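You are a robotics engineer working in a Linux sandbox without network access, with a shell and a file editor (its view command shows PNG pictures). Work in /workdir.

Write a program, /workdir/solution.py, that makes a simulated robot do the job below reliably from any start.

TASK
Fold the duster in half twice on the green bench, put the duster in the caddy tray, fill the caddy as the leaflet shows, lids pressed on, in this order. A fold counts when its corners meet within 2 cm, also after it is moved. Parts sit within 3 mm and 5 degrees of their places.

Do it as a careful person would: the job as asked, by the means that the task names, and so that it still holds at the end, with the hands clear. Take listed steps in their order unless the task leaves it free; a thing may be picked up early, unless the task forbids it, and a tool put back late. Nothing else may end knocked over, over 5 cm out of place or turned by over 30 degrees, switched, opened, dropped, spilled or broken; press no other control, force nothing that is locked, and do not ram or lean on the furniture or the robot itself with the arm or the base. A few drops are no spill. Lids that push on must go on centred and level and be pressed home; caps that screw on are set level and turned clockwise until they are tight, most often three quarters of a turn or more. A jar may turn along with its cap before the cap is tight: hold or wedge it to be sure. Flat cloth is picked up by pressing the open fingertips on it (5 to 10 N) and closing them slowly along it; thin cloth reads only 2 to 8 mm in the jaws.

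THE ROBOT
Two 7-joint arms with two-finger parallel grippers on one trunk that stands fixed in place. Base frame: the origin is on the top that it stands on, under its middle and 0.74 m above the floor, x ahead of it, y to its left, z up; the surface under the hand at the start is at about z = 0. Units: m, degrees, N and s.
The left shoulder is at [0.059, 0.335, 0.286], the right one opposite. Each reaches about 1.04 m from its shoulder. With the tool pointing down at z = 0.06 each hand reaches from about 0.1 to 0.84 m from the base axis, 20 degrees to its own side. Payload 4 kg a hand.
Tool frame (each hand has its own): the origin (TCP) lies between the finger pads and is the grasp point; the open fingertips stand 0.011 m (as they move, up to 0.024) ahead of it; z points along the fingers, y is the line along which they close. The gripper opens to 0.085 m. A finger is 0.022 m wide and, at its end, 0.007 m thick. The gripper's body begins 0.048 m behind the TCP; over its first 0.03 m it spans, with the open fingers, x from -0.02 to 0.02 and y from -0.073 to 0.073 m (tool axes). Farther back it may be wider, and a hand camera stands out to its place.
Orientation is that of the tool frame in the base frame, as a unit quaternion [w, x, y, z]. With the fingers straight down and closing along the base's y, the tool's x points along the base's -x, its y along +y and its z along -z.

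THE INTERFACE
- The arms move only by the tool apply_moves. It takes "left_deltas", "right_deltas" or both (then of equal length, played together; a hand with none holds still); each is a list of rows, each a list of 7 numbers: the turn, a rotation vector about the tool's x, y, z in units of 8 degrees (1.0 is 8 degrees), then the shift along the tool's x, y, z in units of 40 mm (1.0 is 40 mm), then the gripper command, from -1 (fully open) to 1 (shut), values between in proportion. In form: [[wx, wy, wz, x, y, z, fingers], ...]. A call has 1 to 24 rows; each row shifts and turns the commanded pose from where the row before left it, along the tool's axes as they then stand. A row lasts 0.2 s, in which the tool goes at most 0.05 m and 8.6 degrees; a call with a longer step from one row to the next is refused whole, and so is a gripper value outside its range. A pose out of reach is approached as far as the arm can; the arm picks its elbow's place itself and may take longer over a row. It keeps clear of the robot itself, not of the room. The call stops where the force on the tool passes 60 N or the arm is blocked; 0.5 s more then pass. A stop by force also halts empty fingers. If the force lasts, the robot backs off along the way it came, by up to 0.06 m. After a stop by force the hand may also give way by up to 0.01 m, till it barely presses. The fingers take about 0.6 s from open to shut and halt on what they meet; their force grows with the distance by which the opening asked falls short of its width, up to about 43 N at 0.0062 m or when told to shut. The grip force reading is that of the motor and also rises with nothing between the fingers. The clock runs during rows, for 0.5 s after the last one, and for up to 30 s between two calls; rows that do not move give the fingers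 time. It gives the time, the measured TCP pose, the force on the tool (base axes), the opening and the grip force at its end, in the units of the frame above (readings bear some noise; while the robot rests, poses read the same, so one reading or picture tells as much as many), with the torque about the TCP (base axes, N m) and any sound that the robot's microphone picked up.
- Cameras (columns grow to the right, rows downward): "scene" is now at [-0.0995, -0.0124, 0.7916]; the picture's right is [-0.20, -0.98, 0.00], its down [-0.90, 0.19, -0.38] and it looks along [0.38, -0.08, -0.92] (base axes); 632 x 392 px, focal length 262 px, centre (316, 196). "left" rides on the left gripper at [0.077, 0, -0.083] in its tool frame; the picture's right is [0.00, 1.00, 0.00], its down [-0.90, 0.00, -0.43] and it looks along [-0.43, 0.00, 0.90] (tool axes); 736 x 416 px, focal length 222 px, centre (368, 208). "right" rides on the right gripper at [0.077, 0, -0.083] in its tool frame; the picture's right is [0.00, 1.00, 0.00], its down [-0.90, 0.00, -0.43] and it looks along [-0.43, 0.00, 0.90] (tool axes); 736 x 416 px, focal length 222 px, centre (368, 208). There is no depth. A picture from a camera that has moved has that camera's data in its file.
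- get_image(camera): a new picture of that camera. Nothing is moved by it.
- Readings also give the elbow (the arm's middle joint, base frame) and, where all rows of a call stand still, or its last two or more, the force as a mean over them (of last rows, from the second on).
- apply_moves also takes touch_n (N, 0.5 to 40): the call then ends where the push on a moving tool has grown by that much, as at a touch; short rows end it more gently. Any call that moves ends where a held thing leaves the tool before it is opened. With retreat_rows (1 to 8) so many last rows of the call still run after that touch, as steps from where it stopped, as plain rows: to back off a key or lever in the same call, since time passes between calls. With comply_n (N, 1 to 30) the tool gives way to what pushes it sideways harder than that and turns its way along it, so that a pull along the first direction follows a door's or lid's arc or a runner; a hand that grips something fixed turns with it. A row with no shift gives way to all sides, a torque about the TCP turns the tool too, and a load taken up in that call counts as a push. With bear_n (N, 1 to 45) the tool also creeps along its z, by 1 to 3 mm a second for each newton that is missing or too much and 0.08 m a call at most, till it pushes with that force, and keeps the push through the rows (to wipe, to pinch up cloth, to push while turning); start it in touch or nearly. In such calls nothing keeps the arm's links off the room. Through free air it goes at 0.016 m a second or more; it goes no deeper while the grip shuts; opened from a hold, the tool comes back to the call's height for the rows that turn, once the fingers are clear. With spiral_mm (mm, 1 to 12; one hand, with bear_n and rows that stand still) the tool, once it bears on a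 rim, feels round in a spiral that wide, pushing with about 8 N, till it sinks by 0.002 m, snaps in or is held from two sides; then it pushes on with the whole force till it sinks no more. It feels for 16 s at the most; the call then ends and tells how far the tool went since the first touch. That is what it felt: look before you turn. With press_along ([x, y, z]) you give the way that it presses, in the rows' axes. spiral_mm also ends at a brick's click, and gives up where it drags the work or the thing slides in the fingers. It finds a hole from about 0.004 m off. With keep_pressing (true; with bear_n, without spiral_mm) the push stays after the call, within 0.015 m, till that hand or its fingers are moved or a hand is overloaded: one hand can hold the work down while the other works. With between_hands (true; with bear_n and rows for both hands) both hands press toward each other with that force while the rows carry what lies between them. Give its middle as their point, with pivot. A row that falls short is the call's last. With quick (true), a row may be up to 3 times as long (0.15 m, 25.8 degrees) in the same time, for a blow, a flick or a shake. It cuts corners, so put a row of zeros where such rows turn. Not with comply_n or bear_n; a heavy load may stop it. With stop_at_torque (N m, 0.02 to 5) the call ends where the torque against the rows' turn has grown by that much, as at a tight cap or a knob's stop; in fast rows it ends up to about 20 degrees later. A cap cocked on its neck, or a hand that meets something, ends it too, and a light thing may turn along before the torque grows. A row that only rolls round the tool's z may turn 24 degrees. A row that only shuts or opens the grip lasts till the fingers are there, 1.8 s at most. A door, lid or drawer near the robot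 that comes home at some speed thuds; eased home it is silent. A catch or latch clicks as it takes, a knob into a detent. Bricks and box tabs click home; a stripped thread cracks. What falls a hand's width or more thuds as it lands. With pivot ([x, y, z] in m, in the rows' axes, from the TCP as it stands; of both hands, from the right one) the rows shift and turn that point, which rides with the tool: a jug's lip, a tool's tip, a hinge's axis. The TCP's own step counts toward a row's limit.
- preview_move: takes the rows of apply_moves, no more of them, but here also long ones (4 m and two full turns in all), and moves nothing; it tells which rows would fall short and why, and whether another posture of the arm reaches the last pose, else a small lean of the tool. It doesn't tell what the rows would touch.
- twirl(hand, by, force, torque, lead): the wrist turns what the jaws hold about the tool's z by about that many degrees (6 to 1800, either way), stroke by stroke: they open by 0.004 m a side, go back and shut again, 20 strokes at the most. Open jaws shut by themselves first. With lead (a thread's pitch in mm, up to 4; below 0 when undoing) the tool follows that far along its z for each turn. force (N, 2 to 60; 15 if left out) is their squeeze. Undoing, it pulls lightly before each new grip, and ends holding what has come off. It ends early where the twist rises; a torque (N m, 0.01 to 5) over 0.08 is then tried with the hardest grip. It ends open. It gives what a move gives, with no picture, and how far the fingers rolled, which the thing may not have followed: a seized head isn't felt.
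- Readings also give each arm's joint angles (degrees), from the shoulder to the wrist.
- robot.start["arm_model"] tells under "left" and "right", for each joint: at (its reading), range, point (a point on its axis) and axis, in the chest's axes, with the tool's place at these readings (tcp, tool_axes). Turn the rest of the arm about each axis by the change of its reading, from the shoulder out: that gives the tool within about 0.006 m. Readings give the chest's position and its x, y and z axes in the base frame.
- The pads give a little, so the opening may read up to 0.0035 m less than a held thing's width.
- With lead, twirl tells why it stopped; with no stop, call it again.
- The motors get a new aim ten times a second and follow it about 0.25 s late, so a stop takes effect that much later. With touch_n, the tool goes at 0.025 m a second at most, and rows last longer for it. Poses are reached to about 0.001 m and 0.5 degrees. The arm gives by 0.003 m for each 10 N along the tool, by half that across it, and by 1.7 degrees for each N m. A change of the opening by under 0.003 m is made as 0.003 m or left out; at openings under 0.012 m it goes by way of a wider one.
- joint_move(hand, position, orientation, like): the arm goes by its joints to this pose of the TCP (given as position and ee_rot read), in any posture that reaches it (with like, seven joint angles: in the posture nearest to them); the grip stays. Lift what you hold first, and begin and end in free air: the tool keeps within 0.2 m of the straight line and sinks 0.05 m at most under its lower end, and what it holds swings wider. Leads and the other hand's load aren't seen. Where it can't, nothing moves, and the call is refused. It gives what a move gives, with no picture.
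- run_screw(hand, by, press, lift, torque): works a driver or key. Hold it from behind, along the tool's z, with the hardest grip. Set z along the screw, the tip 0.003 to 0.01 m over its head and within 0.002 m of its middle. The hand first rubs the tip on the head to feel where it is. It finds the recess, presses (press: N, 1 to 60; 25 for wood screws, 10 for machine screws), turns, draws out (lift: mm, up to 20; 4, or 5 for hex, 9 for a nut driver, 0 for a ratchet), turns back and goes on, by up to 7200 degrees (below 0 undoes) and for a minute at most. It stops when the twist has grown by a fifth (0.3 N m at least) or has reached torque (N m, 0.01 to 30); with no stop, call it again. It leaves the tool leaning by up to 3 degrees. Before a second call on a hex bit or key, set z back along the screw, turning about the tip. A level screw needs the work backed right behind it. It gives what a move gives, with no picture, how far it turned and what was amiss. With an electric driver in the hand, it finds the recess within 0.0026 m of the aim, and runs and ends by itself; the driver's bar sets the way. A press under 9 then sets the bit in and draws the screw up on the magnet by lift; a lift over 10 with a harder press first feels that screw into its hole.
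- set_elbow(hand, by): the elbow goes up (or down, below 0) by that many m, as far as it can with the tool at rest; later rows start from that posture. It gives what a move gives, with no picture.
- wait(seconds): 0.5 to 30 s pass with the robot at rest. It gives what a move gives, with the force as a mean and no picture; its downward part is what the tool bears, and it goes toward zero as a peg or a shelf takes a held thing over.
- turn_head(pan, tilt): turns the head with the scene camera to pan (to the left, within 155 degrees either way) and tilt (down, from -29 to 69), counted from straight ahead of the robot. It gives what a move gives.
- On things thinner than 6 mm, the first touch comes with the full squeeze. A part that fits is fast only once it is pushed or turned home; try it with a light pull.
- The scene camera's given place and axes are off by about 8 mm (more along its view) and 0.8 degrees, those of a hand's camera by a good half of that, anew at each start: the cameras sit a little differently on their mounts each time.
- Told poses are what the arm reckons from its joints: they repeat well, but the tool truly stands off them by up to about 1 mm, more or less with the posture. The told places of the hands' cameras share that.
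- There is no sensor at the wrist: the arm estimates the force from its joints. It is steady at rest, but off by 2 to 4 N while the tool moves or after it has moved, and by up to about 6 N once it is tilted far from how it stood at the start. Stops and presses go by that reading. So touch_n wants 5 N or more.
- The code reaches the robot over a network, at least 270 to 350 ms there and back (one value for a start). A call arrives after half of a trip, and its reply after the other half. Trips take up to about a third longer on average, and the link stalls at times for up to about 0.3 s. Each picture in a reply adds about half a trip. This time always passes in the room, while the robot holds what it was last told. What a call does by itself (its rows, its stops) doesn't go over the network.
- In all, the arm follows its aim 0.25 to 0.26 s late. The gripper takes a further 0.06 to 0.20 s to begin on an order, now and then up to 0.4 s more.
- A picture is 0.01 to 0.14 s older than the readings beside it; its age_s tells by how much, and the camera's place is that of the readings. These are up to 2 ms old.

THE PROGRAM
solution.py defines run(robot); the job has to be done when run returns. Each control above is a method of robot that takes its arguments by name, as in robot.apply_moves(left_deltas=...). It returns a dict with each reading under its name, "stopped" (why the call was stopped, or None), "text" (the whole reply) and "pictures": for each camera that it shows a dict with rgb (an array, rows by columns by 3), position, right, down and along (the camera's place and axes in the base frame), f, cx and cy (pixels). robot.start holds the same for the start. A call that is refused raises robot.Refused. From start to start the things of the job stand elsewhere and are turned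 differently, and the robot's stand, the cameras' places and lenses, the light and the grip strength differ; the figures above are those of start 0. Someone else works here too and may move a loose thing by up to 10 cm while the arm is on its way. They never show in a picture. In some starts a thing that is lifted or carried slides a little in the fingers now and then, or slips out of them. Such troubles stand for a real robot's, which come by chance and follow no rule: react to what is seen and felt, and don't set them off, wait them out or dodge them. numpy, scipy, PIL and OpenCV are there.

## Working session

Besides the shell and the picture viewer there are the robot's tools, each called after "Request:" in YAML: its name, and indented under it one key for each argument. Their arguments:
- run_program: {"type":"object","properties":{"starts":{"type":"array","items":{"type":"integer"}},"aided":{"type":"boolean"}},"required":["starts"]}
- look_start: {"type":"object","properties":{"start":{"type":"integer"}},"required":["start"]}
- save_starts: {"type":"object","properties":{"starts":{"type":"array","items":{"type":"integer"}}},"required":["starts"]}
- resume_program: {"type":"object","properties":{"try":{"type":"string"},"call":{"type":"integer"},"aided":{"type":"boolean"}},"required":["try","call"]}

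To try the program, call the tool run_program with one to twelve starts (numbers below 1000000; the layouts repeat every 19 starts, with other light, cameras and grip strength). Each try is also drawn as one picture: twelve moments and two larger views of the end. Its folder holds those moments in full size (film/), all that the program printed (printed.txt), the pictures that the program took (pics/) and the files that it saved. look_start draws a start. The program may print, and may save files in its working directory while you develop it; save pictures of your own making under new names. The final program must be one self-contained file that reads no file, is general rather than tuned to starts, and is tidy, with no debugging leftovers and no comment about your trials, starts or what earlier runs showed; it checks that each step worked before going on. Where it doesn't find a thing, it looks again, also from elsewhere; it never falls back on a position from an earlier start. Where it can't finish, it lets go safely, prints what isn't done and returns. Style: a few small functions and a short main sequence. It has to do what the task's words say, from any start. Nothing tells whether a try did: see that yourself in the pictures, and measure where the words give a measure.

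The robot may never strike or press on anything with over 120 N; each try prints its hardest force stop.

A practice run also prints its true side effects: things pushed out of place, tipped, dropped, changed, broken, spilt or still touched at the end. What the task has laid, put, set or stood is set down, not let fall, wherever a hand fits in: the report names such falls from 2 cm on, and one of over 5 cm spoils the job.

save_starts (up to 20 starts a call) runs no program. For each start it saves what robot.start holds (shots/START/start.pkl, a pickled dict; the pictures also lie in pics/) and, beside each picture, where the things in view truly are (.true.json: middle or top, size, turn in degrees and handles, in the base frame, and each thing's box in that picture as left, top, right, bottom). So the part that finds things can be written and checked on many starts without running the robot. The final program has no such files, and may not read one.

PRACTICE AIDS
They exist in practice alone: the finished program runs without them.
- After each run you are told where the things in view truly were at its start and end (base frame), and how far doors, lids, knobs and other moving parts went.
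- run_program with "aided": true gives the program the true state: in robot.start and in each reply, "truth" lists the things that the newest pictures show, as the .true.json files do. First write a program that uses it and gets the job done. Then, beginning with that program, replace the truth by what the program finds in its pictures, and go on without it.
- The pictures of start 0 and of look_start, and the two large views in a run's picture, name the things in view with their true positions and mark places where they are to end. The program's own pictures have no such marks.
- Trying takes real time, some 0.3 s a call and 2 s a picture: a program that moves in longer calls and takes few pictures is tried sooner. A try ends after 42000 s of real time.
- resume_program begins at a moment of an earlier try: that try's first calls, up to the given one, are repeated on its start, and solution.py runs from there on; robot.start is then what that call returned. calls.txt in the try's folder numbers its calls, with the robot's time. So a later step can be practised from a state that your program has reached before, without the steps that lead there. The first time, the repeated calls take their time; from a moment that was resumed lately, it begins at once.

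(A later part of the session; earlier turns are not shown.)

Request:
run_program:
  starts: [202,221,240,259,206,225,244,263,208,227,246,265]
  aided: true

```text
start 202: the program ran to its end; ended at 769 s after 327 calls; force stops 0; side effects: none; picture: runs/034_start202/film.png
truly, at the start (base frame, m): duster middle [0.398, 0.289, 0.018], its own corners [[0.33, 0.22, 0.01], [0.308, 0.315, 0.005], [0.453, 0.268, 0.025], [0.455, 0.212, 0.001]], 21% lying open; green bench top [0.375, -0.185, 0.0], turned 90.0 degrees; caddy tray top [0.415, -0.128, 0.018], turned 90.0 degrees; small oil bottle middle [0.221, -0.546, 0.015], turned 180.0 degrees; small cleaner bottle middle [0.499, -0.549, 0.015], turned -180.0 degrees; small cream bottle middle [0.346, -0.538, 0.015], turned 178.0 degrees; polish tin middle [0.25, -0.06, 0.026], turned -90.0 degrees; polish tin middle [0.25, -0.145, 0.026], turned -90.0 degrees; shine brush middle [0.237, -0.427, 0.028], turned -90.0 degrees; polish knob middle [0.409, -0.53, 0.014], turned 6.0 degrees; polish lid middle [0.218, -0.314, 0.017], turned 170.0 degrees; polish lid middle [0.219, -0.219, 0.017], turned 100.0 degrees; care caddy middle [0.415, -0.207, 0.026], turned -90.0 degrees; caddy board middle [0.365, -0.255, 0.006], turned -90.0 degrees; caddy leaflet middle [0.649, -0.196, 0.133], turned -88.0 degrees
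truly, at the end (base frame, m): duster middle [0.451, 0.309, 0.005], its own corners [[0.346, 0.173, 0.001], [0.585, 0.212, 0.014], [0.571, 0.41, 0.012], [0.425, 0.272, 0.003]], 60% lying open; green bench top [0.375, -0.185, 0.0], turned 90.0 degrees; caddy tray top [0.415, -0.128, 0.018], turned 90.0 degrees; small oil bottle middle [0.221, -0.546, 0.015], turned 180.0 degrees; small cleaner bottle middle [0.499, -0.549, 0.015], turned -180.0 degrees; small cream bottle middle [0.346, -0.538, 0.015], turned 178.0 degrees; polish tin middle [0.25, -0.06, 0.026], turned -90.0 degrees; polish tin middle [0.25, -0.145, 0.026], turned -90.0 degrees; shine brush middle [0.237, -0.427, 0.028], turned -90.0 degrees; polish knob middle [0.409, -0.53, 0.014], turned 6.0 degrees; polish lid middle [0.218, -0.314, 0.017], turned 170.0 degrees; polish lid middle [0.219, -0.219, 0.017], turned 100.0 degrees; care caddy middle [0.415, -0.207, 0.026], turned -90.0 degrees; caddy board middle [0.365, -0.255, 0.006], turned -90.0 degrees; caddy leaflet middle [0.649, -0.196, 0.133], turned -88.0 degrees; leather coin purse middle [0.405, 0.496, 0.008], turned -4.0 degrees
truly, parts that move: brown mailer right inner wall turns from 90 (shut) to 0 (open) degrees: 0 at the start, 0 to 0 on the way, 0 at the end; brown mailer right wall top turns from 90 (shut) to 0 (open) degrees: 0 at the start, 0 to 0 on the way, 0 at the end; brown mailer right lid wing turns from 90 (shut) to 0 (open) degrees: 0 at the start, 0 to 0 on the way, 0 at the end; brown mailer right front ear turns from 90 (shut) to 0 (open) degrees: -0 at the start, -0 to -0 on the way, -0 at the end

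start 221: the program ran to its end; ended at 658 s after 281 calls; force stops 0; side effects: none; picture: runs/034_start221/film.png
truly, at the start (base frame, m): duster middle [0.398, 0.289, 0.018], its own corners [[0.33, 0.22, 0.01], [0.308, 0.315, 0.005], [0.453, 0.268, 0.025], [0.455, 0.212, 0.001]], 21% lying open; green bench top [0.375, -0.185, 0.0], turned 90.0 degrees; caddy tray top [0.415, -0.128, 0.018], turned 90.0 degrees; small oil bottle middle [0.221, -0.546, 0.015], turned 180.0 degrees; small cleaner bottle middle [0.499, -0.549, 0.015], turned -180.0 degrees; small cream bottle middle [0.346, -0.538, 0.015], turned 178.0 degrees; polish tin middle [0.25, -0.06, 0.026], turned -90.0 degrees; polish tin middle [0.25, -0.145, 0.026], turned -90.0 degrees; shine brush middle [0.237, -0.427, 0.028], turned -90.0 degrees; polish knob middle [0.409, -0.53, 0.014], turned 6.0 degrees; polish lid middle [0.218, -0.314, 0.017], turned 170.0 degrees; polish lid middle [0.219, -0.219, 0.017], turned 100.0 degrees; caddy leaflet middle [0.649, -0.196, 0.133], turned -88.0 degrees; care caddy middle [0.415, -0.207, 0.026], turned -90.0 degrees; caddy board middle [0.365, -0.255, 0.006], turned -90.0 degrees
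truly, at the end (base frame, m): duster middle [0.421, -0.122, 0.022], its own corners [[0.361, -0.04, 0.021], [0.357, -0.047, 0.021], [0.36, -0.047, 0.023], [0.37, -0.038, 0.019]], 27% lying open; green bench top [0.375, -0.185, 0.0], turned 90.0 degrees; caddy tray top [0.415, -0.128, 0.018], turned 90.0 degrees; small oil bottle middle [0.221, -0.546, 0.015], turned 180.0 degrees; small cleaner bottle middle [0.499, -0.549, 0.015], turned -180.0 degrees; small cream bottle middle [0.346, -0.538, 0.015], turned 178.0 degrees; polish tin middle [0.25, -0.06, 0.026], turned -90.0 degrees; polish tin middle [0.25, -0.145, 0.026], turned -90.0 degrees; shine brush middle [0.237, -0.427, 0.028], turned -90.0 degrees; polish knob middle [0.409, -0.53, 0.014], turned 6.0 degrees; polish lid middle [0.218, -0.314, 0.017], turned 170.0 degrees; polish lid middle [0.219, -0.219, 0.017], turned 100.0 degrees; care caddy middle [0.415, -0.207, 0.026], turned -90.0 degrees; caddy board middle [0.365, -0.255, 0.006], turned -90.0 degrees; caddy leaflet middle [0.649, -0.196, 0.133], turned -88.0 degrees
truly, parts that move: brown mailer right outer wall turns from 90 (shut) to 0 (open) degrees: -0 at the start, -0 to -0 on the way, -0 at the end; brown mailer right inner wall turns from 90 (shut) to 0 (open) degrees: 0 at the start, 0 to 0 on the way, 0 at the end; brown mailer right wall top turns from 90 (shut) to 0 (open) degrees: 0 at the start, 0 to 0 on the way, 0 at the end; brown mailer right front ear turns from 90 (shut) to 0 (open) degrees: -0 at the start, -0 to -0 on the way, -0 at the end; brown mailer right lid wing turns from 90 (shut) to 0 (open) degrees: 0 at the start, 0 to 0 on the way, 0 at the end
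The duster lies folded in the tray and the caddy is filled.

start 240: the program ran to its end; ended at 732 s after 309 calls; force stops 0; side effects: none; picture: runs/034_start240/film.png
truly, at the start (base frame, m): duster middle [0.398, 0.289, 0.018], its own corners [[0.33, 0.22, 0.01], [0.308, 0.315, 0.005], [0.453, 0.268, 0.025], [0.455, 0.212, 0.001]], 21% lying open; green bench top [0.375, -0.185, 0.0], turned 90.0 degrees; caddy tray top [0.415, -0.128, 0.018], turned 90.0 degrees; small cleaner bottle middle [0.499, -0.549, 0.015], turned -180.0 degrees; small cream bottle middle [0.346, -0.538, 0.015], turned 178.0 degrees; polish tin middle [0.25, -0.06, 0.026], turned -90.0 degrees; polish tin middle [0.25, -0.145, 0.026], turned -90.0 degrees; shine brush middle [0.237, -0.427, 0.028], turned -90.0 degrees; polish knob middle [0.409, -0.53, 0.014], turned 6.0 degrees; polish lid middle [0.218, -0.314, 0.017], turned 170.0 degrees; polish lid middle [0.219, -0.219, 0.017], turned 100.0 degrees; caddy board middle [0.365, -0.255, 0.006], turned -90.0 degrees; care caddy middle [0.415, -0.207, 0.026], turned -90.0 degrees; caddy leaflet middle [0.649, -0.196, 0.133], turned -88.0 degrees
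truly, at the end (base frame, m): duster middle [0.361, 0.145, 0.009], its own corners [[0.289, 0.008, 0.001], [0.26, 0.191, 0.001], [0.437, 0.137, 0.001], [0.517, 0.051, 0.001]], 61% lying open; green bench top [0.375, -0.185, 0.0], turned 90.0 degrees; caddy tray top [0.415, -0.128, 0.018], turned 90.0 degrees; small oil bottle middle [0.221, -0.546, 0.015], turned 180.0 degrees; small cleaner bottle middle [0.499, -0.549, 0.015], turned -180.0 degrees; small cream bottle middle [0.346, -0.538, 0.015], turned 178.0 degrees; polish tin middle [0.25, -0.06, 0.026], turned -90.0 degrees; polish tin middle [0.25, -0.145, 0.026], turned -90.0 degrees; shine brush middle [0.237, -0.427, 0.028], turned -90.0 degrees; polish knob middle [0.409, -0.53, 0.014], turned 6.0 degrees; polish lid middle [0.218, -0.314, 0.017], turned 170.0 degrees; polish lid middle [0.219, -0.219, 0.017], turned 100.0 degrees; care caddy middle [0.415, -0.207, 0.026], turned -90.0 degrees; caddy board middle [0.365, -0.255, 0.006], turned -90.0 degrees; caddy leaflet middle [0.649, -0.196, 0.133], turned -88.0 degrees; balm tin middle [0.275, 0.496, 0.008], turned -85.0 degrees
truly, parts that move: brown mailer right inner wall turns from 90 (shut) to 0 (open) degrees: 0 at the start, 0 to 0 on the way, 0 at the end; brown mailer right wall top turns from 90 (shut) to 0 (open) degrees: 0 at the start, 0 to 0 on the way, 0 at the end; brown mailer right outer wall turns from 90 (shut) to 0 (open) degrees: -0 at the start, -0 to -0 on the way, -0 at the end; brown mailer right lid wing turns from 90 (shut) to 0 (open) degrees: 0 at the start, 0 to 0 on the way, 0 at the end; brown mailer right back ear turns from 90 (shut) to 0 (open) degrees: 0 at the start, 0 to 0 on the way, 0 at the end

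start 259: the program ran to its end; ended at 825 s after 350 calls; force stops 0; side effects: none; picture: runs/034_start259/film.png
truly, at the start (base frame, m): duster middle [0.399, 0.289, 0.018], its own corners [[0.331, 0.219, 0.01], [0.308, 0.315, 0.005], [0.453, 0.268, 0.025], [0.455, 0.212, 0.001]], 21% lying open; green bench top [0.375, -0.185, 0.0], turned 90.0 degrees; caddy tray top [0.415, -0.128, 0.018], turned 90.0 degrees; small oil bottle middle [0.221, -0.546, 0.015], turned 180.0 degrees; small cleaner bottle middle [0.499, -0.549, 0.015], turned -180.0 degrees; small cream bottle middle [0.346, -0.538, 0.015], turned 178.0 degrees; polish tin middle [0.25, -0.06, 0.026], turned -90.0 degrees; polish tin middle [0.25, -0.145, 0.026], turned -90.0 degrees; shine brush middle [0.237, -0.427, 0.028], turned -90.0 degrees; polish knob middle [0.409, -0.53, 0.014], turned 5.0 degrees; polish lid middle [0.218, -0.314, 0.017], turned 170.0 degrees; polish lid middle [0.219, -0.219, 0.017], turned 100.0 degrees; care caddy middle [0.415, -0.207, 0.026], turned -90.0 degrees; caddy leaflet middle [0.649, -0.196, 0.133], turned -88.0 degrees; caddy board middle [0.365, -0.255, 0.006], turned -90.0 degrees
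truly, at the end (base frame, m): duster middle [0.435, 0.245, 0.01], its own corners [[0.27, 0.273, 0.013], [0.368, 0.199, 0.017], [0.531, 0.214, 0.009], [0.397, 0.25, 0.001]], 39% lying open; green bench top [0.375, -0.185, 0.0], turned 90.0 degrees; caddy tray top [0.415, -0.128, 0.018], turned 90.0 degrees; small oil bottle middle [0.221, -0.546, 0.015], turned 180.0 degrees; small cleaner bottle middle [0.499, -0.549, 0.015], turned -180.0 degrees; small cream bottle middle [0.346, -0.538, 0.015], turned 178.0 degrees; polish tin middle [0.25, -0.06, 0.026], turned -90.0 degrees; polish tin middle [0.25, -0.145, 0.026], turned -90.0 degrees; shine brush middle [0.237, -0.427, 0.028], turned -90.0 degrees; polish knob middle [0.409, -0.53, 0.014], turned 5.0 degrees; polish lid middle [0.218, -0.314, 0.017], turned 170.0 degrees; polish lid middle [0.219, -0.219, 0.017], turned 100.0 degrees; care caddy middle [0.415, -0.207, 0.026], turned -90.0 degrees; caddy board middle [0.365, -0.255, 0.006], turned -90.0 degrees; caddy leaflet middle [0.649, -0.196, 0.133], turned -88.0 degrees; leather coin purse middle [0.405, 0.496, 0.008], turned -4.0 degrees
truly, parts that move: brown mailer right inner wall turns from 90 (shut) to 0 (open) degrees: 0 at the start, 0 to 0 on the way, 0 at the end; brown mailer right wall top turns from 90 (shut) to 0 (open) degrees: 0 at the start, 0 to 0 on the way, 0 at the end; brown mailer right lid wing turns from 90 (shut) to 0 (open) degrees: 0 at the start, 0 to 0 on the way, 0 at the end; brown mailer right front ear turns from 90 (shut) to 0 (open) degrees: -0 at the start, -0 to -0 on the way, -0 at the end

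start 206: the program ran to its end; ended at 769 s after 330 calls; force stops 0; side effects: none; picture: runs/034_start206/film.png
truly, at the start (base frame, m): duster middle [0.372, 0.397, 0.021], its own corners [[0.32, 0.367, 0.001], [0.292, 0.436, 0.003], [0.402, 0.368, 0.029], [0.413, 0.305, 0.001]], 20% lying open; green bench top [0.375, -0.085, 0.0], turned 90.0 degrees; caddy tray top [0.415, -0.028, 0.018], turned 90.0 degrees; small oil bottle middle [0.309, -0.325, 0.053], turned 101.0 degrees; small cleaner bottle middle [0.486, -0.442, 0.015], turned -179.0 degrees; small cream bottle middle [0.36, -0.345, 0.053], turned -90.0 degrees; polish tin middle [0.196, 0.053, 0.023], turned 125.0 degrees; polish tin middle [0.25, -0.045, 0.026], turned -90.0 degrees; shine brush middle [0.206, -0.399, 0.025], turned 26.0 degrees; polish knob middle [0.363, -0.438, 0.014], turned -10.0 degrees; polish lid middle [0.25, -0.217, 0.017], turned 90.0 degrees; polish lid middle [0.226, -0.139, 0.017], turned -116.0 degrees; caddy leaflet middle [0.663, -0.095, 0.133], turned -87.0 degrees; care caddy middle [0.415, -0.107, 0.026], turned -90.0 degrees; caddy board middle [0.365, -0.155, 0.006], turned -90.0 degrees
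truly, at the end (base frame, m): duster middle [0.659, 0.291, 0.018], its own corners [[0.622, 0.289, 0.037], [0.594, 0.33, 0.001], [0.68, 0.386, 0.007], [0.665, 0.3, 0.001]], 17% lying open; green bench top [0.375, -0.085, 0.0], turned 90.0 degrees; caddy tray top [0.415, -0.028, 0.018], turned 90.0 degrees; small oil bottle middle [0.309, -0.325, 0.053], turned 101.0 degrees; small cleaner bottle middle [0.486, -0.442, 0.015], turned -179.0 degrees; small cream bottle middle [0.36, -0.345, 0.053], turned -90.0 degrees; polish tin middle [0.196, 0.053, 0.023], turned 125.0 degrees; polish tin middle [0.25, -0.045, 0.026], turned -90.0 degrees; shine brush middle [0.206, -0.399, 0.025], turned 26.0 degrees; polish knob middle [0.363, -0.438, 0.014], turned -10.0 degrees; polish lid middle [0.25, -0.217, 0.017], turned 90.0 degrees; polish lid middle [0.226, -0.139, 0.017], turned -116.0 degrees; care caddy middle [0.415, -0.107, 0.026], turned -90.0 degrees; caddy board middle [0.365, -0.155, 0.006], turned -90.0 degrees; leather coin purse middle [0.405, 0.596, 0.008], turned -4.0 degrees; caddy leaflet middle [0.663, -0.095, 0.133], turned -87.0 degrees
truly, parts that move: brown mailer right inner wall turns from 90 (shut) to 0 (open) degrees: 0 at the start, 0 to 0 on the way, 0 at the end; brown mailer right outer wall turns from 90 (shut) to 0 (open) degrees: -0 at the start, -0 to -0 on the way, -0 at the end; brown mailer right front ear turns from 90 (shut) to 0 (open) degrees: -0 at the start, -0 to -0 on the way, -0 at the end; brown mailer right wall top turns from 90 (shut) to 0 (open) degrees: 0 at the start, 0 to 0 on the way, 0 at the end; brown mailer right lid wing turns from 90 (shut) to 0 (open) degrees: 0 at the start, 0 to 0 on the way, 0 at the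 end; brown mailer right back ear turns from 90 (shut) to 0 (open) degrees: 0 at the start, 0 to 0 on the way, 0 at the end
duster: stopped in row 7 (right hand): the held thing left the tool; the commanded pose is now the measured one; trying again

start 225: the program ran to its end; ended at 507 s after 225 calls; force stops 0; side effects: none; picture: runs/034_start225/film.png
truly, at the start (base frame, m): duster middle [0.372, 0.397, 0.021], its own corners [[0.32, 0.367, 0.001], [0.292, 0.436, 0.003], [0.402, 0.368, 0.029], [0.413, 0.305, 0.001]], 20% lying open; green bench top [0.375, -0.085, 0.0], turned 90.0 degrees; caddy tray top [0.415, -0.028, 0.018], turned 90.0 degrees; small oil bottle middle [0.309, -0.325, 0.053], turned 101.0 degrees; small cleaner bottle middle [0.486, -0.442, 0.015], turned -179.0 degrees; small cream bottle middle [0.36, -0.345, 0.053], turned -90.0 degrees; polish tin middle [0.196, 0.053, 0.023], turned 125.0 degrees; polish tin middle [0.25, -0.045, 0.026], turned -90.0 degrees; shine brush middle [0.206, -0.399, 0.025], turned 26.0 degrees; polish knob middle [0.363, -0.438, 0.014], turned -10.0 degrees; polish lid middle [0.25, -0.217, 0.017], turned 90.0 degrees; polish lid middle [0.226, -0.139, 0.017], turned -116.0 degrees; care caddy middle [0.415, -0.107, 0.026], turned -90.0 degrees; caddy board middle [0.365, -0.155, 0.006], turned -90.0 degrees; caddy leaflet middle [0.663, -0.095, 0.133], turned -87.0 degrees
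truly, at the end (base frame, m): duster middle [0.415, -0.021, 0.023], its own corners [[0.344, 0.051, 0.022], [0.355, 0.052, 0.024], [0.36, 0.062, 0.023], [0.34, 0.043, 0.019]], 27% lying open; green bench top [0.375, -0.085, 0.0], turned 90.0 degrees; caddy tray top [0.415, -0.028, 0.018], turned 90.0 degrees; small oil bottle middle [0.309, -0.325, 0.053], turned 101.0 degrees; small cleaner bottle middle [0.486, -0.442, 0.015], turned -179.0 degrees; small cream bottle middle [0.36, -0.345, 0.053], turned -90.0 degrees; polish tin middle [0.196, 0.053, 0.023], turned 125.0 degrees; polish tin middle [0.25, -0.045, 0.026], turned -90.0 degrees; shine brush middle [0.206, -0.399, 0.025], turned 26.0 degrees; polish knob middle [0.363, -0.438, 0.014], turned -10.0 degrees; polish lid middle [0.25, -0.217, 0.017], turned 90.0 degrees; polish lid middle [0.226, -0.139, 0.017], turned -116.0 degrees; care caddy middle [0.415, -0.107, 0.026], turned -90.0 degrees; caddy board middle [0.365, -0.155, 0.006], turned -90.0 degrees; caddy leaflet middle [0.663, -0.095, 0.133], turned -87.0 degrees
truly, parts that move: brown mailer right inner wall turns from 90 (shut) to 0 (open) degrees: 0 at the start, 0 to 0 on the way, 0 at the end; brown mailer right wall top turns from 90 (shut) to 0 (open) degrees: 0 at the start, 0 to 0 on the way, 0 at the end; brown mailer right lid wing turns from 90 (shut) to 0 (open) degrees: 0 at the start, 0 to 0 on the way, 0 at the end
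The duster lies folded in the tray and the caddy is filled.

start 244: the program ran to its end; ended at 459 s after 199 calls; force stops 0; side effects: none; picture: runs/034_start244/film.png
truly, at the start (base frame, m): duster middle [0.372, 0.397, 0.021], its own corners [[0.32, 0.367, 0.001], [0.292, 0.436, 0.003], [0.402, 0.368, 0.029], [0.413, 0.305, 0.001]], 20% lying open; green bench top [0.375, -0.085, 0.0], turned 90.0 degrees; caddy tray top [0.415, -0.028, 0.018], turned 90.0 degrees; small oil bottle middle [0.309, -0.325, 0.053], turned 101.0 degrees; small cleaner bottle middle [0.486, -0.442, 0.015], turned -179.0 degrees; small cream bottle middle [0.36, -0.345, 0.053], turned -90.0 degrees; polish tin middle [0.196, 0.053, 0.023], turned 125.0 degrees; polish tin middle [0.25, -0.045, 0.026], turned -90.0 degrees; shine brush middle [0.206, -0.399, 0.025], turned 26.0 degrees; polish knob middle [0.363, -0.438, 0.014], turned -10.0 degrees; polish lid middle [0.25, -0.217, 0.017], turned 90.0 degrees; polish lid middle [0.226, -0.139, 0.017], turned -116.0 degrees; care caddy middle [0.415, -0.107, 0.026], turned -90.0 degrees; caddy leaflet middle [0.663, -0.095, 0.133], turned -87.0 degrees; caddy board middle [0.365, -0.155, 0.006], turned -90.0 degrees
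truly, at the end (base frame, m): duster middle [0.41, -0.02, 0.022], its own corners [[0.342, 0.049, 0.024], [0.355, 0.062, 0.024], [0.336, 0.05, 0.019], [0.337, 0.048, 0.021]], 27% lying open; green bench top [0.375, -0.085, 0.0], turned 90.0 degrees; caddy tray top [0.415, -0.028, 0.018], turned 90.0 degrees; small oil bottle middle [0.309, -0.325, 0.053], turned 101.0 degrees; small cleaner bottle middle [0.486, -0.442, 0.015], turned -179.0 degrees; small cream bottle middle [0.36, -0.345, 0.053], turned -90.0 degrees; polish tin middle [0.196, 0.053, 0.023], turned 125.0 degrees; polish tin middle [0.25, -0.045, 0.026], turned -90.0 degrees; shine brush middle [0.206, -0.399, 0.025], turned 26.0 degrees; polish knob middle [0.363, -0.438, 0.014], turned -10.0 degrees; polish lid middle [0.25, -0.217, 0.017], turned 90.0 degrees; polish lid middle [0.226, -0.139, 0.017], turned -116.0 degrees; care caddy middle [0.415, -0.107, 0.026], turned -90.0 degrees; caddy board middle [0.365, -0.155, 0.006], turned -90.0 degrees; caddy leaflet middle [0.663, -0.095, 0.133], turned -87.0 degrees
truly, parts that move: brown mailer right inner wall turns from 90 (shut) to 0 (open) degrees: 0 at the start, 0 to 0 on the way, 0 at the end; brown mailer right wall top turns from 90 (shut) to 0 (open) degrees: 0 at the start, 0 to 0 on the way, 0 at the end; brown mailer right outer wall turns from 90 (shut) to 0 (open) degrees: -0 at the start, -0 to -0 on the way, -0 at the end; brown mailer right front ear turns from 90 (shut) to 0 (open) degrees: -0 at the start, -0 to -0 on the way, -0 at the end
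The duster lies folded in the tray and the caddy is filled.

start 263: the program ran to its end; ended at 331 s after 145 calls; force stops 0; side effects: none; picture: runs/034_start263/film.png
truly, at the start (base frame, m): duster middle [0.372, 0.397, 0.021], its own corners [[0.32, 0.367, 0.001], [0.292, 0.436, 0.003], [0.402, 0.368, 0.029], [0.413, 0.305, 0.001]], 20% lying open; green bench top [0.375, -0.085, 0.0], turned 90.0 degrees; caddy tray top [0.415, -0.028, 0.018], turned 90.0 degrees; small oil bottle middle [0.309, -0.325, 0.053], turned 101.0 degrees; small cleaner bottle middle [0.486, -0.442, 0.015], turned -179.0 degrees; small cream bottle middle [0.36, -0.345, 0.053], turned -90.0 degrees; polish tin middle [0.196, 0.053, 0.023], turned 125.0 degrees; polish tin middle [0.25, -0.045, 0.026], turned -90.0 degrees; shine brush middle [0.206, -0.399, 0.025], turned 26.0 degrees; polish knob middle [0.363, -0.438, 0.014], turned -10.0 degrees; polish lid middle [0.25, -0.217, 0.017], turned 90.0 degrees; polish lid middle [0.226, -0.139, 0.017], turned -116.0 degrees; care caddy middle [0.415, -0.107, 0.026], turned -90.0 degrees; caddy leaflet middle [0.663, -0.095, 0.133], turned -87.0 degrees; caddy board middle [0.365, -0.155, 0.006], turned -90.0 degrees
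truly, at the end (base frame, m): duster middle [0.42, -0.018, 0.022], its own corners [[0.362, 0.06, 0.023], [0.371, 0.066, 0.019], [0.361, 0.063, 0.02], [0.362, 0.062, 0.022]], 27% lying open; green bench top [0.375, -0.085, 0.0], turned 90.0 degrees; caddy tray top [0.415, -0.028, 0.018], turned 90.0 degrees; small oil bottle middle [0.309, -0.325, 0.053], turned 101.0 degrees; small cleaner bottle middle [0.486, -0.442, 0.015], turned -179.0 degrees; small cream bottle middle [0.36, -0.345, 0.053], turned -90.0 degrees; polish tin middle [0.196, 0.053, 0.023], turned 125.0 degrees; polish tin middle [0.25, -0.045, 0.026], turned -90.0 degrees; shine brush middle [0.206, -0.399, 0.025], turned 26.0 degrees; polish knob middle [0.363, -0.438, 0.014], turned -10.0 degrees; polish lid middle [0.25, -0.217, 0.017], turned 90.0 degrees; polish lid middle [0.226, -0.139, 0.017], turned -116.0 degrees; care caddy middle [0.415, -0.107, 0.026], turned -90.0 degrees; caddy board middle [0.365, -0.155, 0.006], turned -90.0 degrees; caddy leaflet middle [0.663, -0.095, 0.133], turned -87.0 degrees
truly, parts that move: brown mailer right inner wall turns from 90 (shut) to 0 (open) degrees: 0 at the start, 0 to 0 on the way, 0 at the end; brown mailer right wall top turns from 90 (shut) to 0 (open) degrees: 0 at the start, 0 to 0 on the way, 0 at the end; brown mailer right outer wall turns from 90 (shut) to 0 (open) degrees: -0 at the start, -0 to -0 on the way, -0 at the end; brown mailer right front ear turns from 90 (shut) to 0 (open) degrees: -0 at the start, -0 to -0 on the way, -0 at the end
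The duster lies folded in the tray and the caddy is filled.

start 208: the program ran to its end; ended at 747 s after 325 calls; force stops 0; side effects: none; picture: runs/034_start208/film.png
truly, at the start (base frame, m): duster middle [0.341, 0.354, 0.02], its own corners [[0.29, 0.325, 0.001], [0.259, 0.388, 0.008], [0.353, 0.327, 0.05], [0.395, 0.26, 0.001]], 20% lying open; green bench top [0.375, -0.135, 0.0], turned 90.0 degrees; caddy tray top [0.415, -0.078, 0.018], turned 90.0 degrees; small oil bottle middle [0.391, -0.481, 0.015], turned 0.0 degrees; small cleaner bottle middle [0.509, -0.429, 0.053], turned -2.0 degrees; small cream bottle middle [0.413, -0.37, 0.053], turned 23.0 degrees; polish tin middle [0.219, -0.016, 0.026], turned 172.0 degrees; polish tin middle [0.211, -0.095, 0.026], turned 57.0 degrees; shine brush middle [0.2, -0.347, 0.027], turned -177.0 degrees; polish knob middle [0.297, -0.395, 0.035], turned -90.0 degrees; polish lid middle [0.25, -0.267, 0.017], turned 90.0 degrees; polish lid middle [0.207, -0.188, 0.017], turned 166.0 degrees; caddy leaflet middle [0.671, -0.203, 0.133], turned -87.0 degrees; care caddy middle [0.415, -0.157, 0.026], turned -90.0 degrees; caddy board middle [0.365, -0.205, 0.006], turned -90.0 degrees
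truly, at the end (base frame, m): duster middle [0.449, 0.288, 0.004], its own corners [[0.579, 0.431, 0.001], [0.569, 0.209, 0.001], [0.334, 0.134, 0.002], [0.308, 0.424, 0.001]], 82% lying open; green bench top [0.375, -0.135, 0.0], turned 90.0 degrees; caddy tray top [0.415, -0.078, 0.018], turned 90.0 degrees; small oil bottle middle [0.391, -0.481, 0.015], turned 0.0 degrees; small cleaner bottle middle [0.509, -0.429, 0.053], turned -2.0 degrees; small cream bottle middle [0.413, -0.37, 0.053], turned 23.0 degrees; polish tin middle [0.219, -0.016, 0.026], turned 172.0 degrees; polish tin middle [0.211, -0.095, 0.026], turned 57.0 degrees; shine brush middle [0.2, -0.347, 0.027], turned -177.0 degrees; polish knob middle [0.297, -0.395, 0.035], turned -90.0 degrees; polish lid middle [0.25, -0.267, 0.017], turned 90.0 degrees; polish lid middle [0.207, -0.188, 0.017], turned 166.0 degrees; care caddy middle [0.415, -0.157, 0.026], turned -90.0 degrees; caddy board middle [0.365, -0.205, 0.006], turned -90.0 degrees; caddy leaflet middle [0.671, -0.203, 0.133], turned -87.0 degrees; leather coin purse middle [0.405, 0.546, 0.008], turned -4.0 degrees
truly, parts that move: brown mailer right inner wall turns from 90 (shut) to 0 (open) degrees: 0 at the start, 0 to 0 on the way, 0 at the end; brown mailer right wall top turns from 90 (shut) to 0 (open) degrees: 0 at the start, 0 to 0 on the way, 0 at the end; brown mailer right lid wing turns from 90 (shut) to 0 (open) degrees: 0 at the start, 0 to 0 on the way, 0 at the end

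start 227: the program ran to its end; ended at 454 s after 198 calls; force stops 0; side effects: none; picture: runs/034_start227/film.png
truly, at the start (base frame, m): duster middle [0.341, 0.354, 0.02], its own corners [[0.29, 0.325, 0.001], [0.259, 0.388, 0.008], [0.353, 0.327, 0.05], [0.395, 0.26, 0.001]], 20% lying open; green bench top [0.375, -0.135, 0.0], turned 90.0 degrees; caddy tray top [0.415, -0.078, 0.018], turned 90.0 degrees; small oil bottle middle [0.391, -0.481, 0.015], turned 0.0 degrees; small cleaner bottle middle [0.509, -0.429, 0.053], turned -2.0 degrees; small cream bottle middle [0.413, -0.37, 0.053], turned 23.0 degrees; polish tin middle [0.219, -0.016, 0.026], turned 172.0 degrees; polish tin middle [0.211, -0.095, 0.026], turned 57.0 degrees; shine brush middle [0.2, -0.347, 0.027], turned -177.0 degrees; polish knob middle [0.297, -0.395, 0.035], turned -90.0 degrees; polish lid middle [0.25, -0.267, 0.017], turned 90.0 degrees; polish lid middle [0.207, -0.188, 0.017], turned 166.0 degrees; caddy leaflet middle [0.671, -0.203, 0.133], turned -87.0 degrees; care caddy middle [0.415, -0.157, 0.026], turned -90.0 degrees; caddy board middle [0.365, -0.205, 0.006], turned -90.0 degrees
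truly, at the end (base frame, m): duster middle [0.415, -0.071, 0.022], its own corners [[0.35, -0.002, 0.025], [0.359, 0.009, 0.019], [0.347, 0.003, 0.02], [0.345, 0.0, 0.023]], 27% lying open; green bench top [0.375, -0.135, 0.0], turned 90.0 degrees; caddy tray top [0.415, -0.078, 0.018], turned 90.0 degrees; small oil bottle middle [0.391, -0.481, 0.015], turned 0.0 degrees; small cleaner bottle middle [0.509, -0.429, 0.053], turned -2.0 degrees; small cream bottle middle [0.413, -0.37, 0.053], turned 23.0 degrees; polish tin middle [0.219, -0.016, 0.026], turned 172.0 degrees; polish tin middle [0.211, -0.095, 0.026], turned 57.0 degrees; shine brush middle [0.2, -0.347, 0.027], turned -177.0 degrees; polish knob middle [0.297, -0.395, 0.035], turned -90.0 degrees; polish lid middle [0.25, -0.267, 0.017], turned 90.0 degrees; polish lid middle [0.207, -0.188, 0.017], turned 166.0 degrees; care caddy middle [0.415, -0.157, 0.026], turned -90.0 degrees; caddy board middle [0.365, -0.205, 0.006], turned -90.0 degrees; caddy leaflet middle [0.671, -0.203, 0.133], turned -87.0 degrees
truly, parts that move: brown mailer right inner wall turns from 90 (shut) to 0 (open) degrees: 0 at the start, 0 to 0 on the way, 0 at the end; brown mailer right wall top turns from 90 (shut) to 0 (open) degrees: 0 at the start, 0 to 0 on the way, 0 at the end; brown mailer right outer wall turns from 90 (shut) to 0 (open) degrees: -0 at the start, -0 to -0 on the way, -0 at the end; brown mailer right lid wing turns from 90 (shut) to 0 (open) degrees: 0 at the start, 0 to 0 on the way, 0 at the end; brown mailer right front ear turns from 90 (shut) to 0 (open) degrees: -0 at the start, -0 to -0 on the way, -0 at the end
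The duster lies folded in the tray and the caddy is filled.

start 246: the program ran to its end; ended at 716 s after 320 calls; force stops 0; side effects: none; picture: runs/034_start246/film.png
truly, at the start (base frame, m): duster middle [0.341, 0.354, 0.02], its own corners [[0.29, 0.325, 0.001], [0.259, 0.388, 0.008], [0.353, 0.327, 0.05], [0.395, 0.26, 0.001]], 20% lying open; green bench top [0.375, -0.135, 0.0], turned 90.0 degrees; caddy tray top [0.415, -0.078, 0.018], turned 90.0 degrees; small oil bottle middle [0.391, -0.481, 0.015], turned 0.0 degrees; small cleaner bottle middle [0.509, -0.429, 0.053], turned -2.0 degrees; small cream bottle middle [0.413, -0.37, 0.053], turned 23.0 degrees; polish tin middle [0.219, -0.016, 0.026], turned 172.0 degrees; polish tin middle [0.211, -0.095, 0.026], turned 57.0 degrees; shine brush middle [0.2, -0.347, 0.027], turned -177.0 degrees; polish knob middle [0.297, -0.395, 0.035], turned -90.0 degrees; polish lid middle [0.25, -0.267, 0.017], turned 90.0 degrees; polish lid middle [0.207, -0.188, 0.017], turned 166.0 degrees; care caddy middle [0.415, -0.157, 0.026], turned -90.0 degrees; caddy board middle [0.365, -0.205, 0.006], turned -90.0 degrees; caddy leaflet middle [0.671, -0.203, 0.133], turned -87.0 degrees
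truly, at the end (base frame, m): duster middle [0.562, 0.222, 0.005], its own corners [[0.479, 0.269, 0.007], [0.465, 0.236, 0.002], [0.46, 0.249, 0.003], [0.479, 0.26, 0.003]], 28% lying open; green bench top [0.375, -0.135, 0.0], turned 90.0 degrees; caddy tray top [0.415, -0.078, 0.018], turned 90.0 degrees; small oil bottle middle [0.391, -0.481, 0.015], turned 0.0 degrees; small cleaner bottle middle [0.509, -0.429, 0.053], turned -2.0 degrees; small cream bottle middle [0.413, -0.37, 0.053], turned 23.0 degrees; polish tin middle [0.219, -0.016, 0.026], turned 172.0 degrees; polish tin middle [0.211, -0.095, 0.026], turned 57.0 degrees; shine brush middle [0.2, -0.347, 0.027], turned -177.0 degrees; polish knob middle [0.297, -0.395, 0.035], turned -90.0 degrees; polish lid middle [0.25, -0.267, 0.017], turned 90.0 degrees; polish lid middle [0.207, -0.188, 0.017], turned 166.0 degrees; care caddy middle [0.415, -0.157, 0.026], turned -90.0 degrees; caddy board middle [0.365, -0.205, 0.006], turned -90.0 degrees; caddy leaflet middle [0.671, -0.203, 0.133], turned -87.0 degrees
truly, parts that move: brown mailer right inner wall turns from 90 (shut) to 0 (open) degrees: 0 at the start, 0 to 0 on the way, 0 at the end; brown mailer right wall top turns from 90 (shut) to 0 (open) degrees: 0 at the start, 0 to 0 on the way, 0 at the end; brown mailer right front ear turns from 90 (shut) to 0 (open) degrees: -0 at the start, -0 to -0 on the way, -0 at the end; brown mailer right back ear turns from 90 (shut) to 0 (open) degrees: 0 at the start, 0 to 0 on the way, 0 at the end
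duster: stopped in row 16 (left hand): the held thing left the tool; the commanded pose is now the measured one; trying again

start 265: the program ran to its end; ended at 788 s after 337 calls; force stops 0; side effects: none; picture: runs/034_start265/film.png
truly, at the start (base frame, m): duster middle [0.341, 0.354, 0.02], its own corners [[0.29, 0.325, 0.001], [0.259, 0.388, 0.008], [0.353, 0.327, 0.05], [0.395, 0.26, 0.001]], 20% lying open; green bench top [0.375, -0.135, 0.0], turned 90.0 degrees; caddy tray top [0.415, -0.078, 0.018], turned 90.0 degrees; small oil bottle middle [0.391, -0.481, 0.015], turned 0.0 degrees; small cleaner bottle middle [0.509, -0.429, 0.053], turned -2.0 degrees; small cream bottle middle [0.413, -0.37, 0.053], turned 23.0 degrees; polish tin middle [0.219, -0.016, 0.026], turned 172.0 degrees; polish tin middle [0.211, -0.095, 0.026], turned 57.0 degrees; shine brush middle [0.2, -0.347, 0.027], turned -177.0 degrees; polish knob middle [0.297, -0.395, 0.035], turned -90.0 degrees; polish lid middle [0.25, -0.267, 0.017], turned 90.0 degrees; polish lid middle [0.207, -0.188, 0.017], turned 166.0 degrees; care caddy middle [0.415, -0.157, 0.026], turned -90.0 degrees; caddy board middle [0.365, -0.205, 0.006], turned -90.0 degrees; caddy leaflet middle [0.671, -0.203, 0.133], turned -87.0 degrees
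truly, at the end (base frame, m): duster middle [0.437, 0.276, 0.004], its own corners [[0.587, 0.142, 0.001], [0.332, 0.122, 0.001], [0.309, 0.406, 0.001], [0.557, 0.437, 0.001]], 85% lying open; green bench top [0.375, -0.135, 0.0], turned 90.0 degrees; caddy tray top [0.415, -0.078, 0.018], turned 90.0 degrees; small oil bottle middle [0.391, -0.481, 0.015], turned 0.0 degrees; small cleaner bottle middle [0.509, -0.429, 0.053], turned -2.0 degrees; small cream bottle middle [0.413, -0.37, 0.053], turned 23.0 degrees; polish tin middle [0.219, -0.016, 0.026], turned 172.0 degrees; polish tin middle [0.211, -0.095, 0.026], turned 57.0 degrees; shine brush middle [0.2, -0.347, 0.027], turned -177.0 degrees; polish knob middle [0.297, -0.395, 0.035], turned -90.0 degrees; polish lid middle [0.25, -0.267, 0.017], turned 90.0 degrees; polish lid middle [0.207, -0.188, 0.017], turned 166.0 degrees; care caddy middle [0.415, -0.157, 0.026], turned -90.0 degrees; caddy board middle [0.365, -0.205, 0.006], turned -90.0 degrees; caddy leaflet middle [0.671, -0.203, 0.133], turned -87.0 degrees; leather coin purse middle [0.405, 0.546, 0.008], turned -4.0 degrees
truly, parts that move: brown mailer right lid wing turns from 90 (shut) to 0 (open) degrees: 0 at the start, 0 to 0 on the way, 0 at the end; brown mailer right inner wall turns from 90 (shut) to 0 (open) degrees: 0 at the start, 0 to 0 on the way, 0 at the end; brown mailer right wall top turns from 90 (shut) to 0 (open) degrees: 0 at the start, 0 to 0 on the way, 0 at the end; brown mailer right front ear turns from 90 (shut) to 0 (open) degrees: -0 at the start, -0 to -0 on the way, -0 at the end
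```

```bash
cd /workdir; python3 dev/seq.py 034
```

```text
202 33:.21 d 47:.45 s15-[48,48] 72:.8 S+[32,32] 97:.88-hhh nh s16-[64,23] 124:.89-hhh S-[40,52] 150:.86hhhh 174:L2g[7,12] 207:g68 d 222:g64 s8-[60,68] 254:.25 H[36] 269:.33 d 283:.39 d 298:.39 s9-[36,40] 327:.6
206 29:.2 d 43:.41 s12-[48,32] 70:.82hhh- S+[36,20] 94:.86hhhh 118:.61 s12-[27,40] 146:.69 na s15+[44,40] 175:.58 nh s14-[40,40] 201:.78 nh d 216:.81-hhh na nh na s22+[24,20] 248:.83hhhh 274:.55 nh d 289:.56 nh s9-[32,36] !slip 315:.17 d 330:.17
208 30:.2 d 45:.39 s9-[43,43] 72:.62 d 87:.87-h- s18-[43,27] 114:.76 s21+[19,19] 140:.73 S+[35,32] 166:.85-hh- nh d 181:.93-hh- nh d 196:.89-hh- s23-[32,41] 222:.8 nh s21+[41,27] 249:.85h-hh s24-[43,57] 274:.78 nh s21+[35,35] 301:.81h-hh s24-[51,43] 325:.82h-hh
221 35:.21 d 49:.45 s16-[43,31] 76:.79 S+[31,29] 102:.8 s20-[19,31] 129:.82hhh S-[29,48] 156:.72 S+[41,31] 181:.89hhhh S-[41,24] 205:.85hhhh 229:L2g[4,4] 262:L4g14 281:L4g16
225 30:.2 d 45:.4 s12-[41,36] 72:.79 S+[79,36] 96:.79 S+[36,43] 122:.88hhhh S-[41,48] 146:.83hhhh 172:L2g[5,7] 205:L4g26 225:L4g28
227 29:.2 d 44:.41 s11-[24,20] 71:.81hhh- S+[24,24] 96:.84hhhh S-[32,36] 120:.85hhhh 146:L2g[5,4] 179:L4g20 198:L4g17
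240 33:.21 d 48:.45 s16-[56,56] 74:.78 s21+[27,24] 100:.79 S+[36,24] 126:.88hhh s20-[20,20] 153:.89hhhh 177:.51 nh d 192:.52 S-[44,36] 216:.46 H[48] 232:.37 d 247:.4 s7-[56,24] 278:.41 H[20] 294:.43 d 309:.61
244 32:.2 d 47:.46 s12-[27,63] 73:.72 S+[24,24] 98:.83hhhh- s23-[63,24] 123:.87hhhh 147:L2g[9,4] 180:L4g35 199:L4g23
246 30:.2 d 44:.43 s12-[59,24] !slip 73:.2 d 88:.21 H[63] 105:.33 d 120:.46 d 135:.64 s9-[38,38] 163:.61 S-[18,66] 189:.86hh- S+[24,49] 215:.82hhhh S-[49,24] 240:.83hhhh 264:L2g[7,5] regripl 305:g36 d 320:g36
259 35:.21 d 50:.44 s15-[43,51] 77:.79 s15+[35,55] 104:.8 S-[55,43] 129:.82hhh S+[23,70] 154:.86hhh s23-[23,51] 179:.9hhh nh s22+[47,20] 206:.84hhh S-[23,23] 231:.81hhh na s24+[43,23] 256:.88hhhh 280:.58 s10-[20,74] 308:.56 s15+[23,51] 334:.56 H[23] 350:.39
263 29:.2 d 44:.46 s13-[22,33] 69:.9hhhh 93:L2g[6,5] 126:L4g16 145:L4g12
265 33:.2 d 47:.23 d 62:.3 d 77:.31 nh s10-[19,36] 104:.61 s12-[24,53] 131:.68 s18+[24,19] 157:.64 S-[76,24] 184:.8 S+[32,24] 208:.87hhh s22-[29,24] 233:.88hhh nh s22+[32,24] 259:.86hhh s22-[32,40] 284:.88hhh nh s22+[19,32] 311:.84-hhhh nh s23-[36,19] 337:.85-hhh
```

```bash
cd /workdir && python3 dev/t_cache.py 034 && cat > dev/t_par.py <<'E'
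# t_par.py RUN... : for each first fold, which corner was far right, and what came of it
from cached import *
for run in sys.argv[1:]:
    A=list(cached(run))
    for i,(key,V,C,o) in enumerate(A):
        _,s,n=key.split(':'); L=open(f'/workdir/runs/{run}_start{s}/log.txt').read()
        seg=re.split(r'VIEW ',L); j=[k for k,x in enumerate(seg) if x.startswith(n+' ')][0]
        if o>.7 and ' hung ' in seg[j]:
            k=[int(np.argmin(norm((C-q)[:,:2]))) for q in V.quad]
            g=lambda x:(re.search(r'GAP (\S+)',x) or re.search(r'open (\S+)',x))[1]
            w=lambda x:re.findall(r'pinched \d+ \[(.*?)\]',x)[:1]
            print(key,'nr,nl,fl,fr',k,mm(V.size) if 0 else (V.size*1000).round().astype(int),(V.middle[:2]*1000).round().astype(int),'ang',round(bearing(V.quad[2]-V.quad[3])),w(seg[j]),[ (g(x),*w(x)) for x in seg[j+1:j+3]])
E
cd dev; python3 t_par.py 030 032 033 034
```

```text
034 140
030:57:72 nr,nl,fl,fr [0, 1, 2, 3] [296 275 293 209] [415 294] ang 85 ['0.0022, 0.0037'] [('[7,6]', '0.0056, 0.0037'), ('15',)]
030:59:79 nr,nl,fl,fr [0, 1, 2, 3] [287 239 295 257] [406 252] ang 96 ['0.0031, 0.0021'] [('[5,6]', '0.0052, 0.0031'), ('14',)]
030:60:145 nr,nl,fl,fr [2, 3, 0, 1] [283 244 295 255] [407 295] ang 92 ['0.0028, 0.0028'] [('[5,4]', '0.0038, 0.0032'), ('31',)]
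030:63:77 nr,nl,fl,fr [0, 1, 2, 3] [289 247 293 268] [412 246] ang 94 ['0.0025, 0.0025'] [('[2,4]', '0.0055, 0.006'), ('14',)]
030:64:76 nr,nl,fl,fr [0, 1, 2, 3] [291 246 292 228] [408 303] ang 91 ['0.0053, 0.0024'] [('[5,5]', '0.0053, 0.0044'), ('12', '0.0053, 0.0056')]
030:64:560 nr,nl,fl,fr [1, 0, 3, 2] [285 290 296 233] [413 285] ang 83 ['0.0024, 0.0024'] [('[10,7]', '0.006, 0.0041')]
030:65:104 nr,nl,fl,fr [0, 1, 2, 3] [292 227 292 285] [472 260] ang 95 ['0.0024, 0.0035'] [('[5,3]', '0.0046, 0.0063'), ('12',)]
030:65:422 nr,nl,fl,fr [1, 2, 3, 0] [278 260 299 196] [410 237] ang 85 ['0.0024, 0.0021'] [('[13,6]', '0.0038, 0.0063'), ('0.4', '0.0105, 0.0105')]
030:73:148 nr,nl,fl,fr [2, 3, 0, 1] [294 246 279 224] [477 310] ang 92 ['0.0023, 0.0023'] [('[3,2]', '0.0065, 0.0027'), ('15',)]
030:75:190 nr,nl,fl,fr [0, 1, 2, 3] [294 254 288 218] [478 297] ang 92 ['0.0024, 0.0024'] [('[10,4]', '0.0041, 0.0051'), ('55', '0.0044, 0.0054')]
030:75:424 nr,nl,fl,fr [0, 1, 2, 3] [295 187 279 248] [489 305] ang 94 ['0.0051, 0.0037'] [('0.54', '0.002, 0.0041'), ('0.54',)]
033:130:71 nr,nl,fl,fr [0, 1, 2, 3] [293 240 292 262] [450 304] ang 91 ['0.0025, 0.0025'] [('[6,8]', '0.0039, 0.0048'), ('11',)]
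033:132:116 nr,nl,fl,fr [0, 1, 2, 3] [293 229 289 238] [428 299] ang 96 ['0.0029, 0.0032'] [('0.53', '0.0049, 0.0049'), ('0.3',)]
033:145:197 nr,nl,fl,fr [2, 3, 0, 1] [296 215 287 253] [422 242] ang 103 ['0.0024, 0.0028'] [('[34,2]', '0.0076, 0.0024'), ('42',)]
033:149:165 nr,nl,fl,fr [0, 1, 2, 3] [288 260 292 277] [507 332] ang 81 ['0.0053, 0.0023'] [('[11,9]', '0.0073, 0.0036'), ('20',)]
033:151:187 nr,nl,fl,fr [0, 1, 2, 3] [290 216 292 207] [429 300] ang 99 ['0.0027, 0.0024'] [('[8,9]', '0.004, 0.0027'), ('19',)]
033:168:217 nr,nl,fl,fr [1, 2, 3, 0] [288 186 296 226] [454 290] ang 92 ['0.0044, 0.0047'] [('0.52', '0.0047, 0.0055'), ('0.52', '0.008, 0.0061')]
033:170:94 nr,nl,fl,fr [0, 1, 2, 3] [294 233 292 232] [421 305] ang 87 ['0.0023, 0.0023'] [('0.53',), ('0.53', '0.0043, 0.0035')]
033:183:98 nr,nl,fl,fr [1, 2, 3, 0] [290 230 294 237] [421 240] ang 104 ['0.0023, 0.0023'] [('[9,9]', '0.0075, 0.0041'), ('29',)]
033:183:281 nr,nl,fl,fr [2, 3, 0, 1] [293 259 278 241] [432 241] ang 97 ['0.0023, 0.0032'] [('[1,3]', '0.0104, 0.0035'), ('0.32',)]
033:77:72 nr,nl,fl,fr [0, 1, 2, 3] [291 244 294 249] [465 303] ang 95 ['0.0029, 0.0024'] [('[4,4]', '0.0048, 0.0032'), ('12',)]
033:80:69 nr,nl,fl,fr [0, 1, 2, 3] [288 232 295 255] [456 305] ang 94 ['0.0024, 0.0024'] [('[4,2]', '0.0056, 0.0032'), ('14',)]
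033:81:79 nr,nl,fl,fr [0, 1, 2, 3] [287 243 294 247] [460 262] ang 97 ['0.0052, 0.0024'] [('[5,5]', '0.004, 0.006'), ('15',)]
034:202:150 nr,nl,fl,fr [2, 3, 0, 1] [281 253 292 254] [455 247] ang 91 ['0.004, 0.0032'] [('[7,12]', '0.0036, 0.0036'), ('68',)]
034:206:94 nr,nl,fl,fr [0, 1, 2, 3] [294 257 287 253] [423 305] ang 92 ['0.004, 0.0068'] [('0.61', '0.0027, 0.004'), ('0.69', '0.0044, 0.004')]
034:206:248 nr,nl,fl,fr [0, 3, 2, 1] [290 229 293 257] [438 287] ang 98 ['0.0024, 0.0027'] [('0.55',), ('0.56', '0.0032, 0.0036')]
034:221:205 nr,nl,fl,fr [2, 3, 0, 1] [287 245 296 255] [462 248] ang 95 ['0.0024, 0.0024'] [('[4,4]', '0.0043, 0.0031'), ('14',)]
034:225:146 nr,nl,fl,fr [1, 2, 3, 0] [289 250 292 238] [452 301] ang 89 ['0.0041, 0.0031'] [('[5,7]', '0.0043, 0.0036'), ('26',)]
034:227:120 nr,nl,fl,fr [0, 1, 2, 3] [288 236 296 257] [453 305] ang 101 ['0.0027, 0.0024'] [('[5,4]', '0.0048, 0.0032'), ('20',)]
034:240:153 nr,nl,fl,fr [1, 2, 3, 0] [285 255 294 278] [462 223] ang 97 ['0.0024, 0.0072'] [('0.51',), ('0.52', '0.0044, 0.0036')]
034:244:123 nr,nl,fl,fr [0, 1, 2, 3] [290 267 294 240] [462 321] ang 95 ['0.0024, 0.0024'] [('[9,4]', '0.006, 0.0033'), ('35',)]
034:246:240 nr,nl,fl,fr [0, 3, 2, 1] [290 245 290 244] [451 296] ang 91 ['0.0024, 0.0035'] [('[7,5]', '0.0088, 0.0046'), ('36',)]
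034:259:256 nr,nl,fl,fr [2, 3, 0, 1] [293 238 292 265] [432 241] ang 95 ['0.0023, 0.0027'] [('0.58', '0.002, 0.0074'), ('0.56', '0.0023, 0.0051')]
034:263:69 nr,nl,fl,fr [0, 1, 2, 3] [277 266 296 264] [447 298] ang 91 ['0.0037, 0.0019'] [('[6,5]', '0.0044, 0.0041'), ('16',)]
```

```bash
cd /workdir && python3 dev/views.py 034 4 0.85 206:94,118,248,274 240:153,177 259:256,280 202:150,174,207 225:146,172,205 244:123,147,180 246:240,264,305; for s in 206 240 259; do grep -E "hung|laid" runs/034_start$s/log.txt | cut -c1-150; done
```

```text
[  543]     hung 108 [0.0027, 0.0032] [[-211,-184,83],[-1,21,59],[9,28,1],[-169,-206,3]]
[  562]     laid 110 [0.0027, 0.0032] [[-252,-143,3],[-63,82,3],[-97,133,2],[-305,-81,1]]
[ 1310]     hung 262 [0.0024, 0.0024] [[-199,-172,60],[-171,-227,1],[12,2,3],[-1,35,97]]
[ 1332]     laid 264 [0.0024, 0.0024] [[-257,-113,4],[-290,-121,1],[-94,102,1],[-30,64,3]]
[  875]     hung 167 [0.0024, 0.002] [[-192,-198,25],[-204,-185,49],[4,16,35],[11,11,29]]
[  896]     laid 169 [0.0024, 0.002] [[-288,-101,1],[-275,-116,3],[-82,103,2],[-77,105,1]]
[ 1418]     hung 270 [0.002, 0.0027] [[3,6,1],[-181,-201,1],[-189,-180,58],[11,25,95]]
[ 1438]     laid 272 [0.0023, 0.0027] [[-105,113,2],[-300,-90,11],[-257,-112,3],[-27,67,1]]
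```

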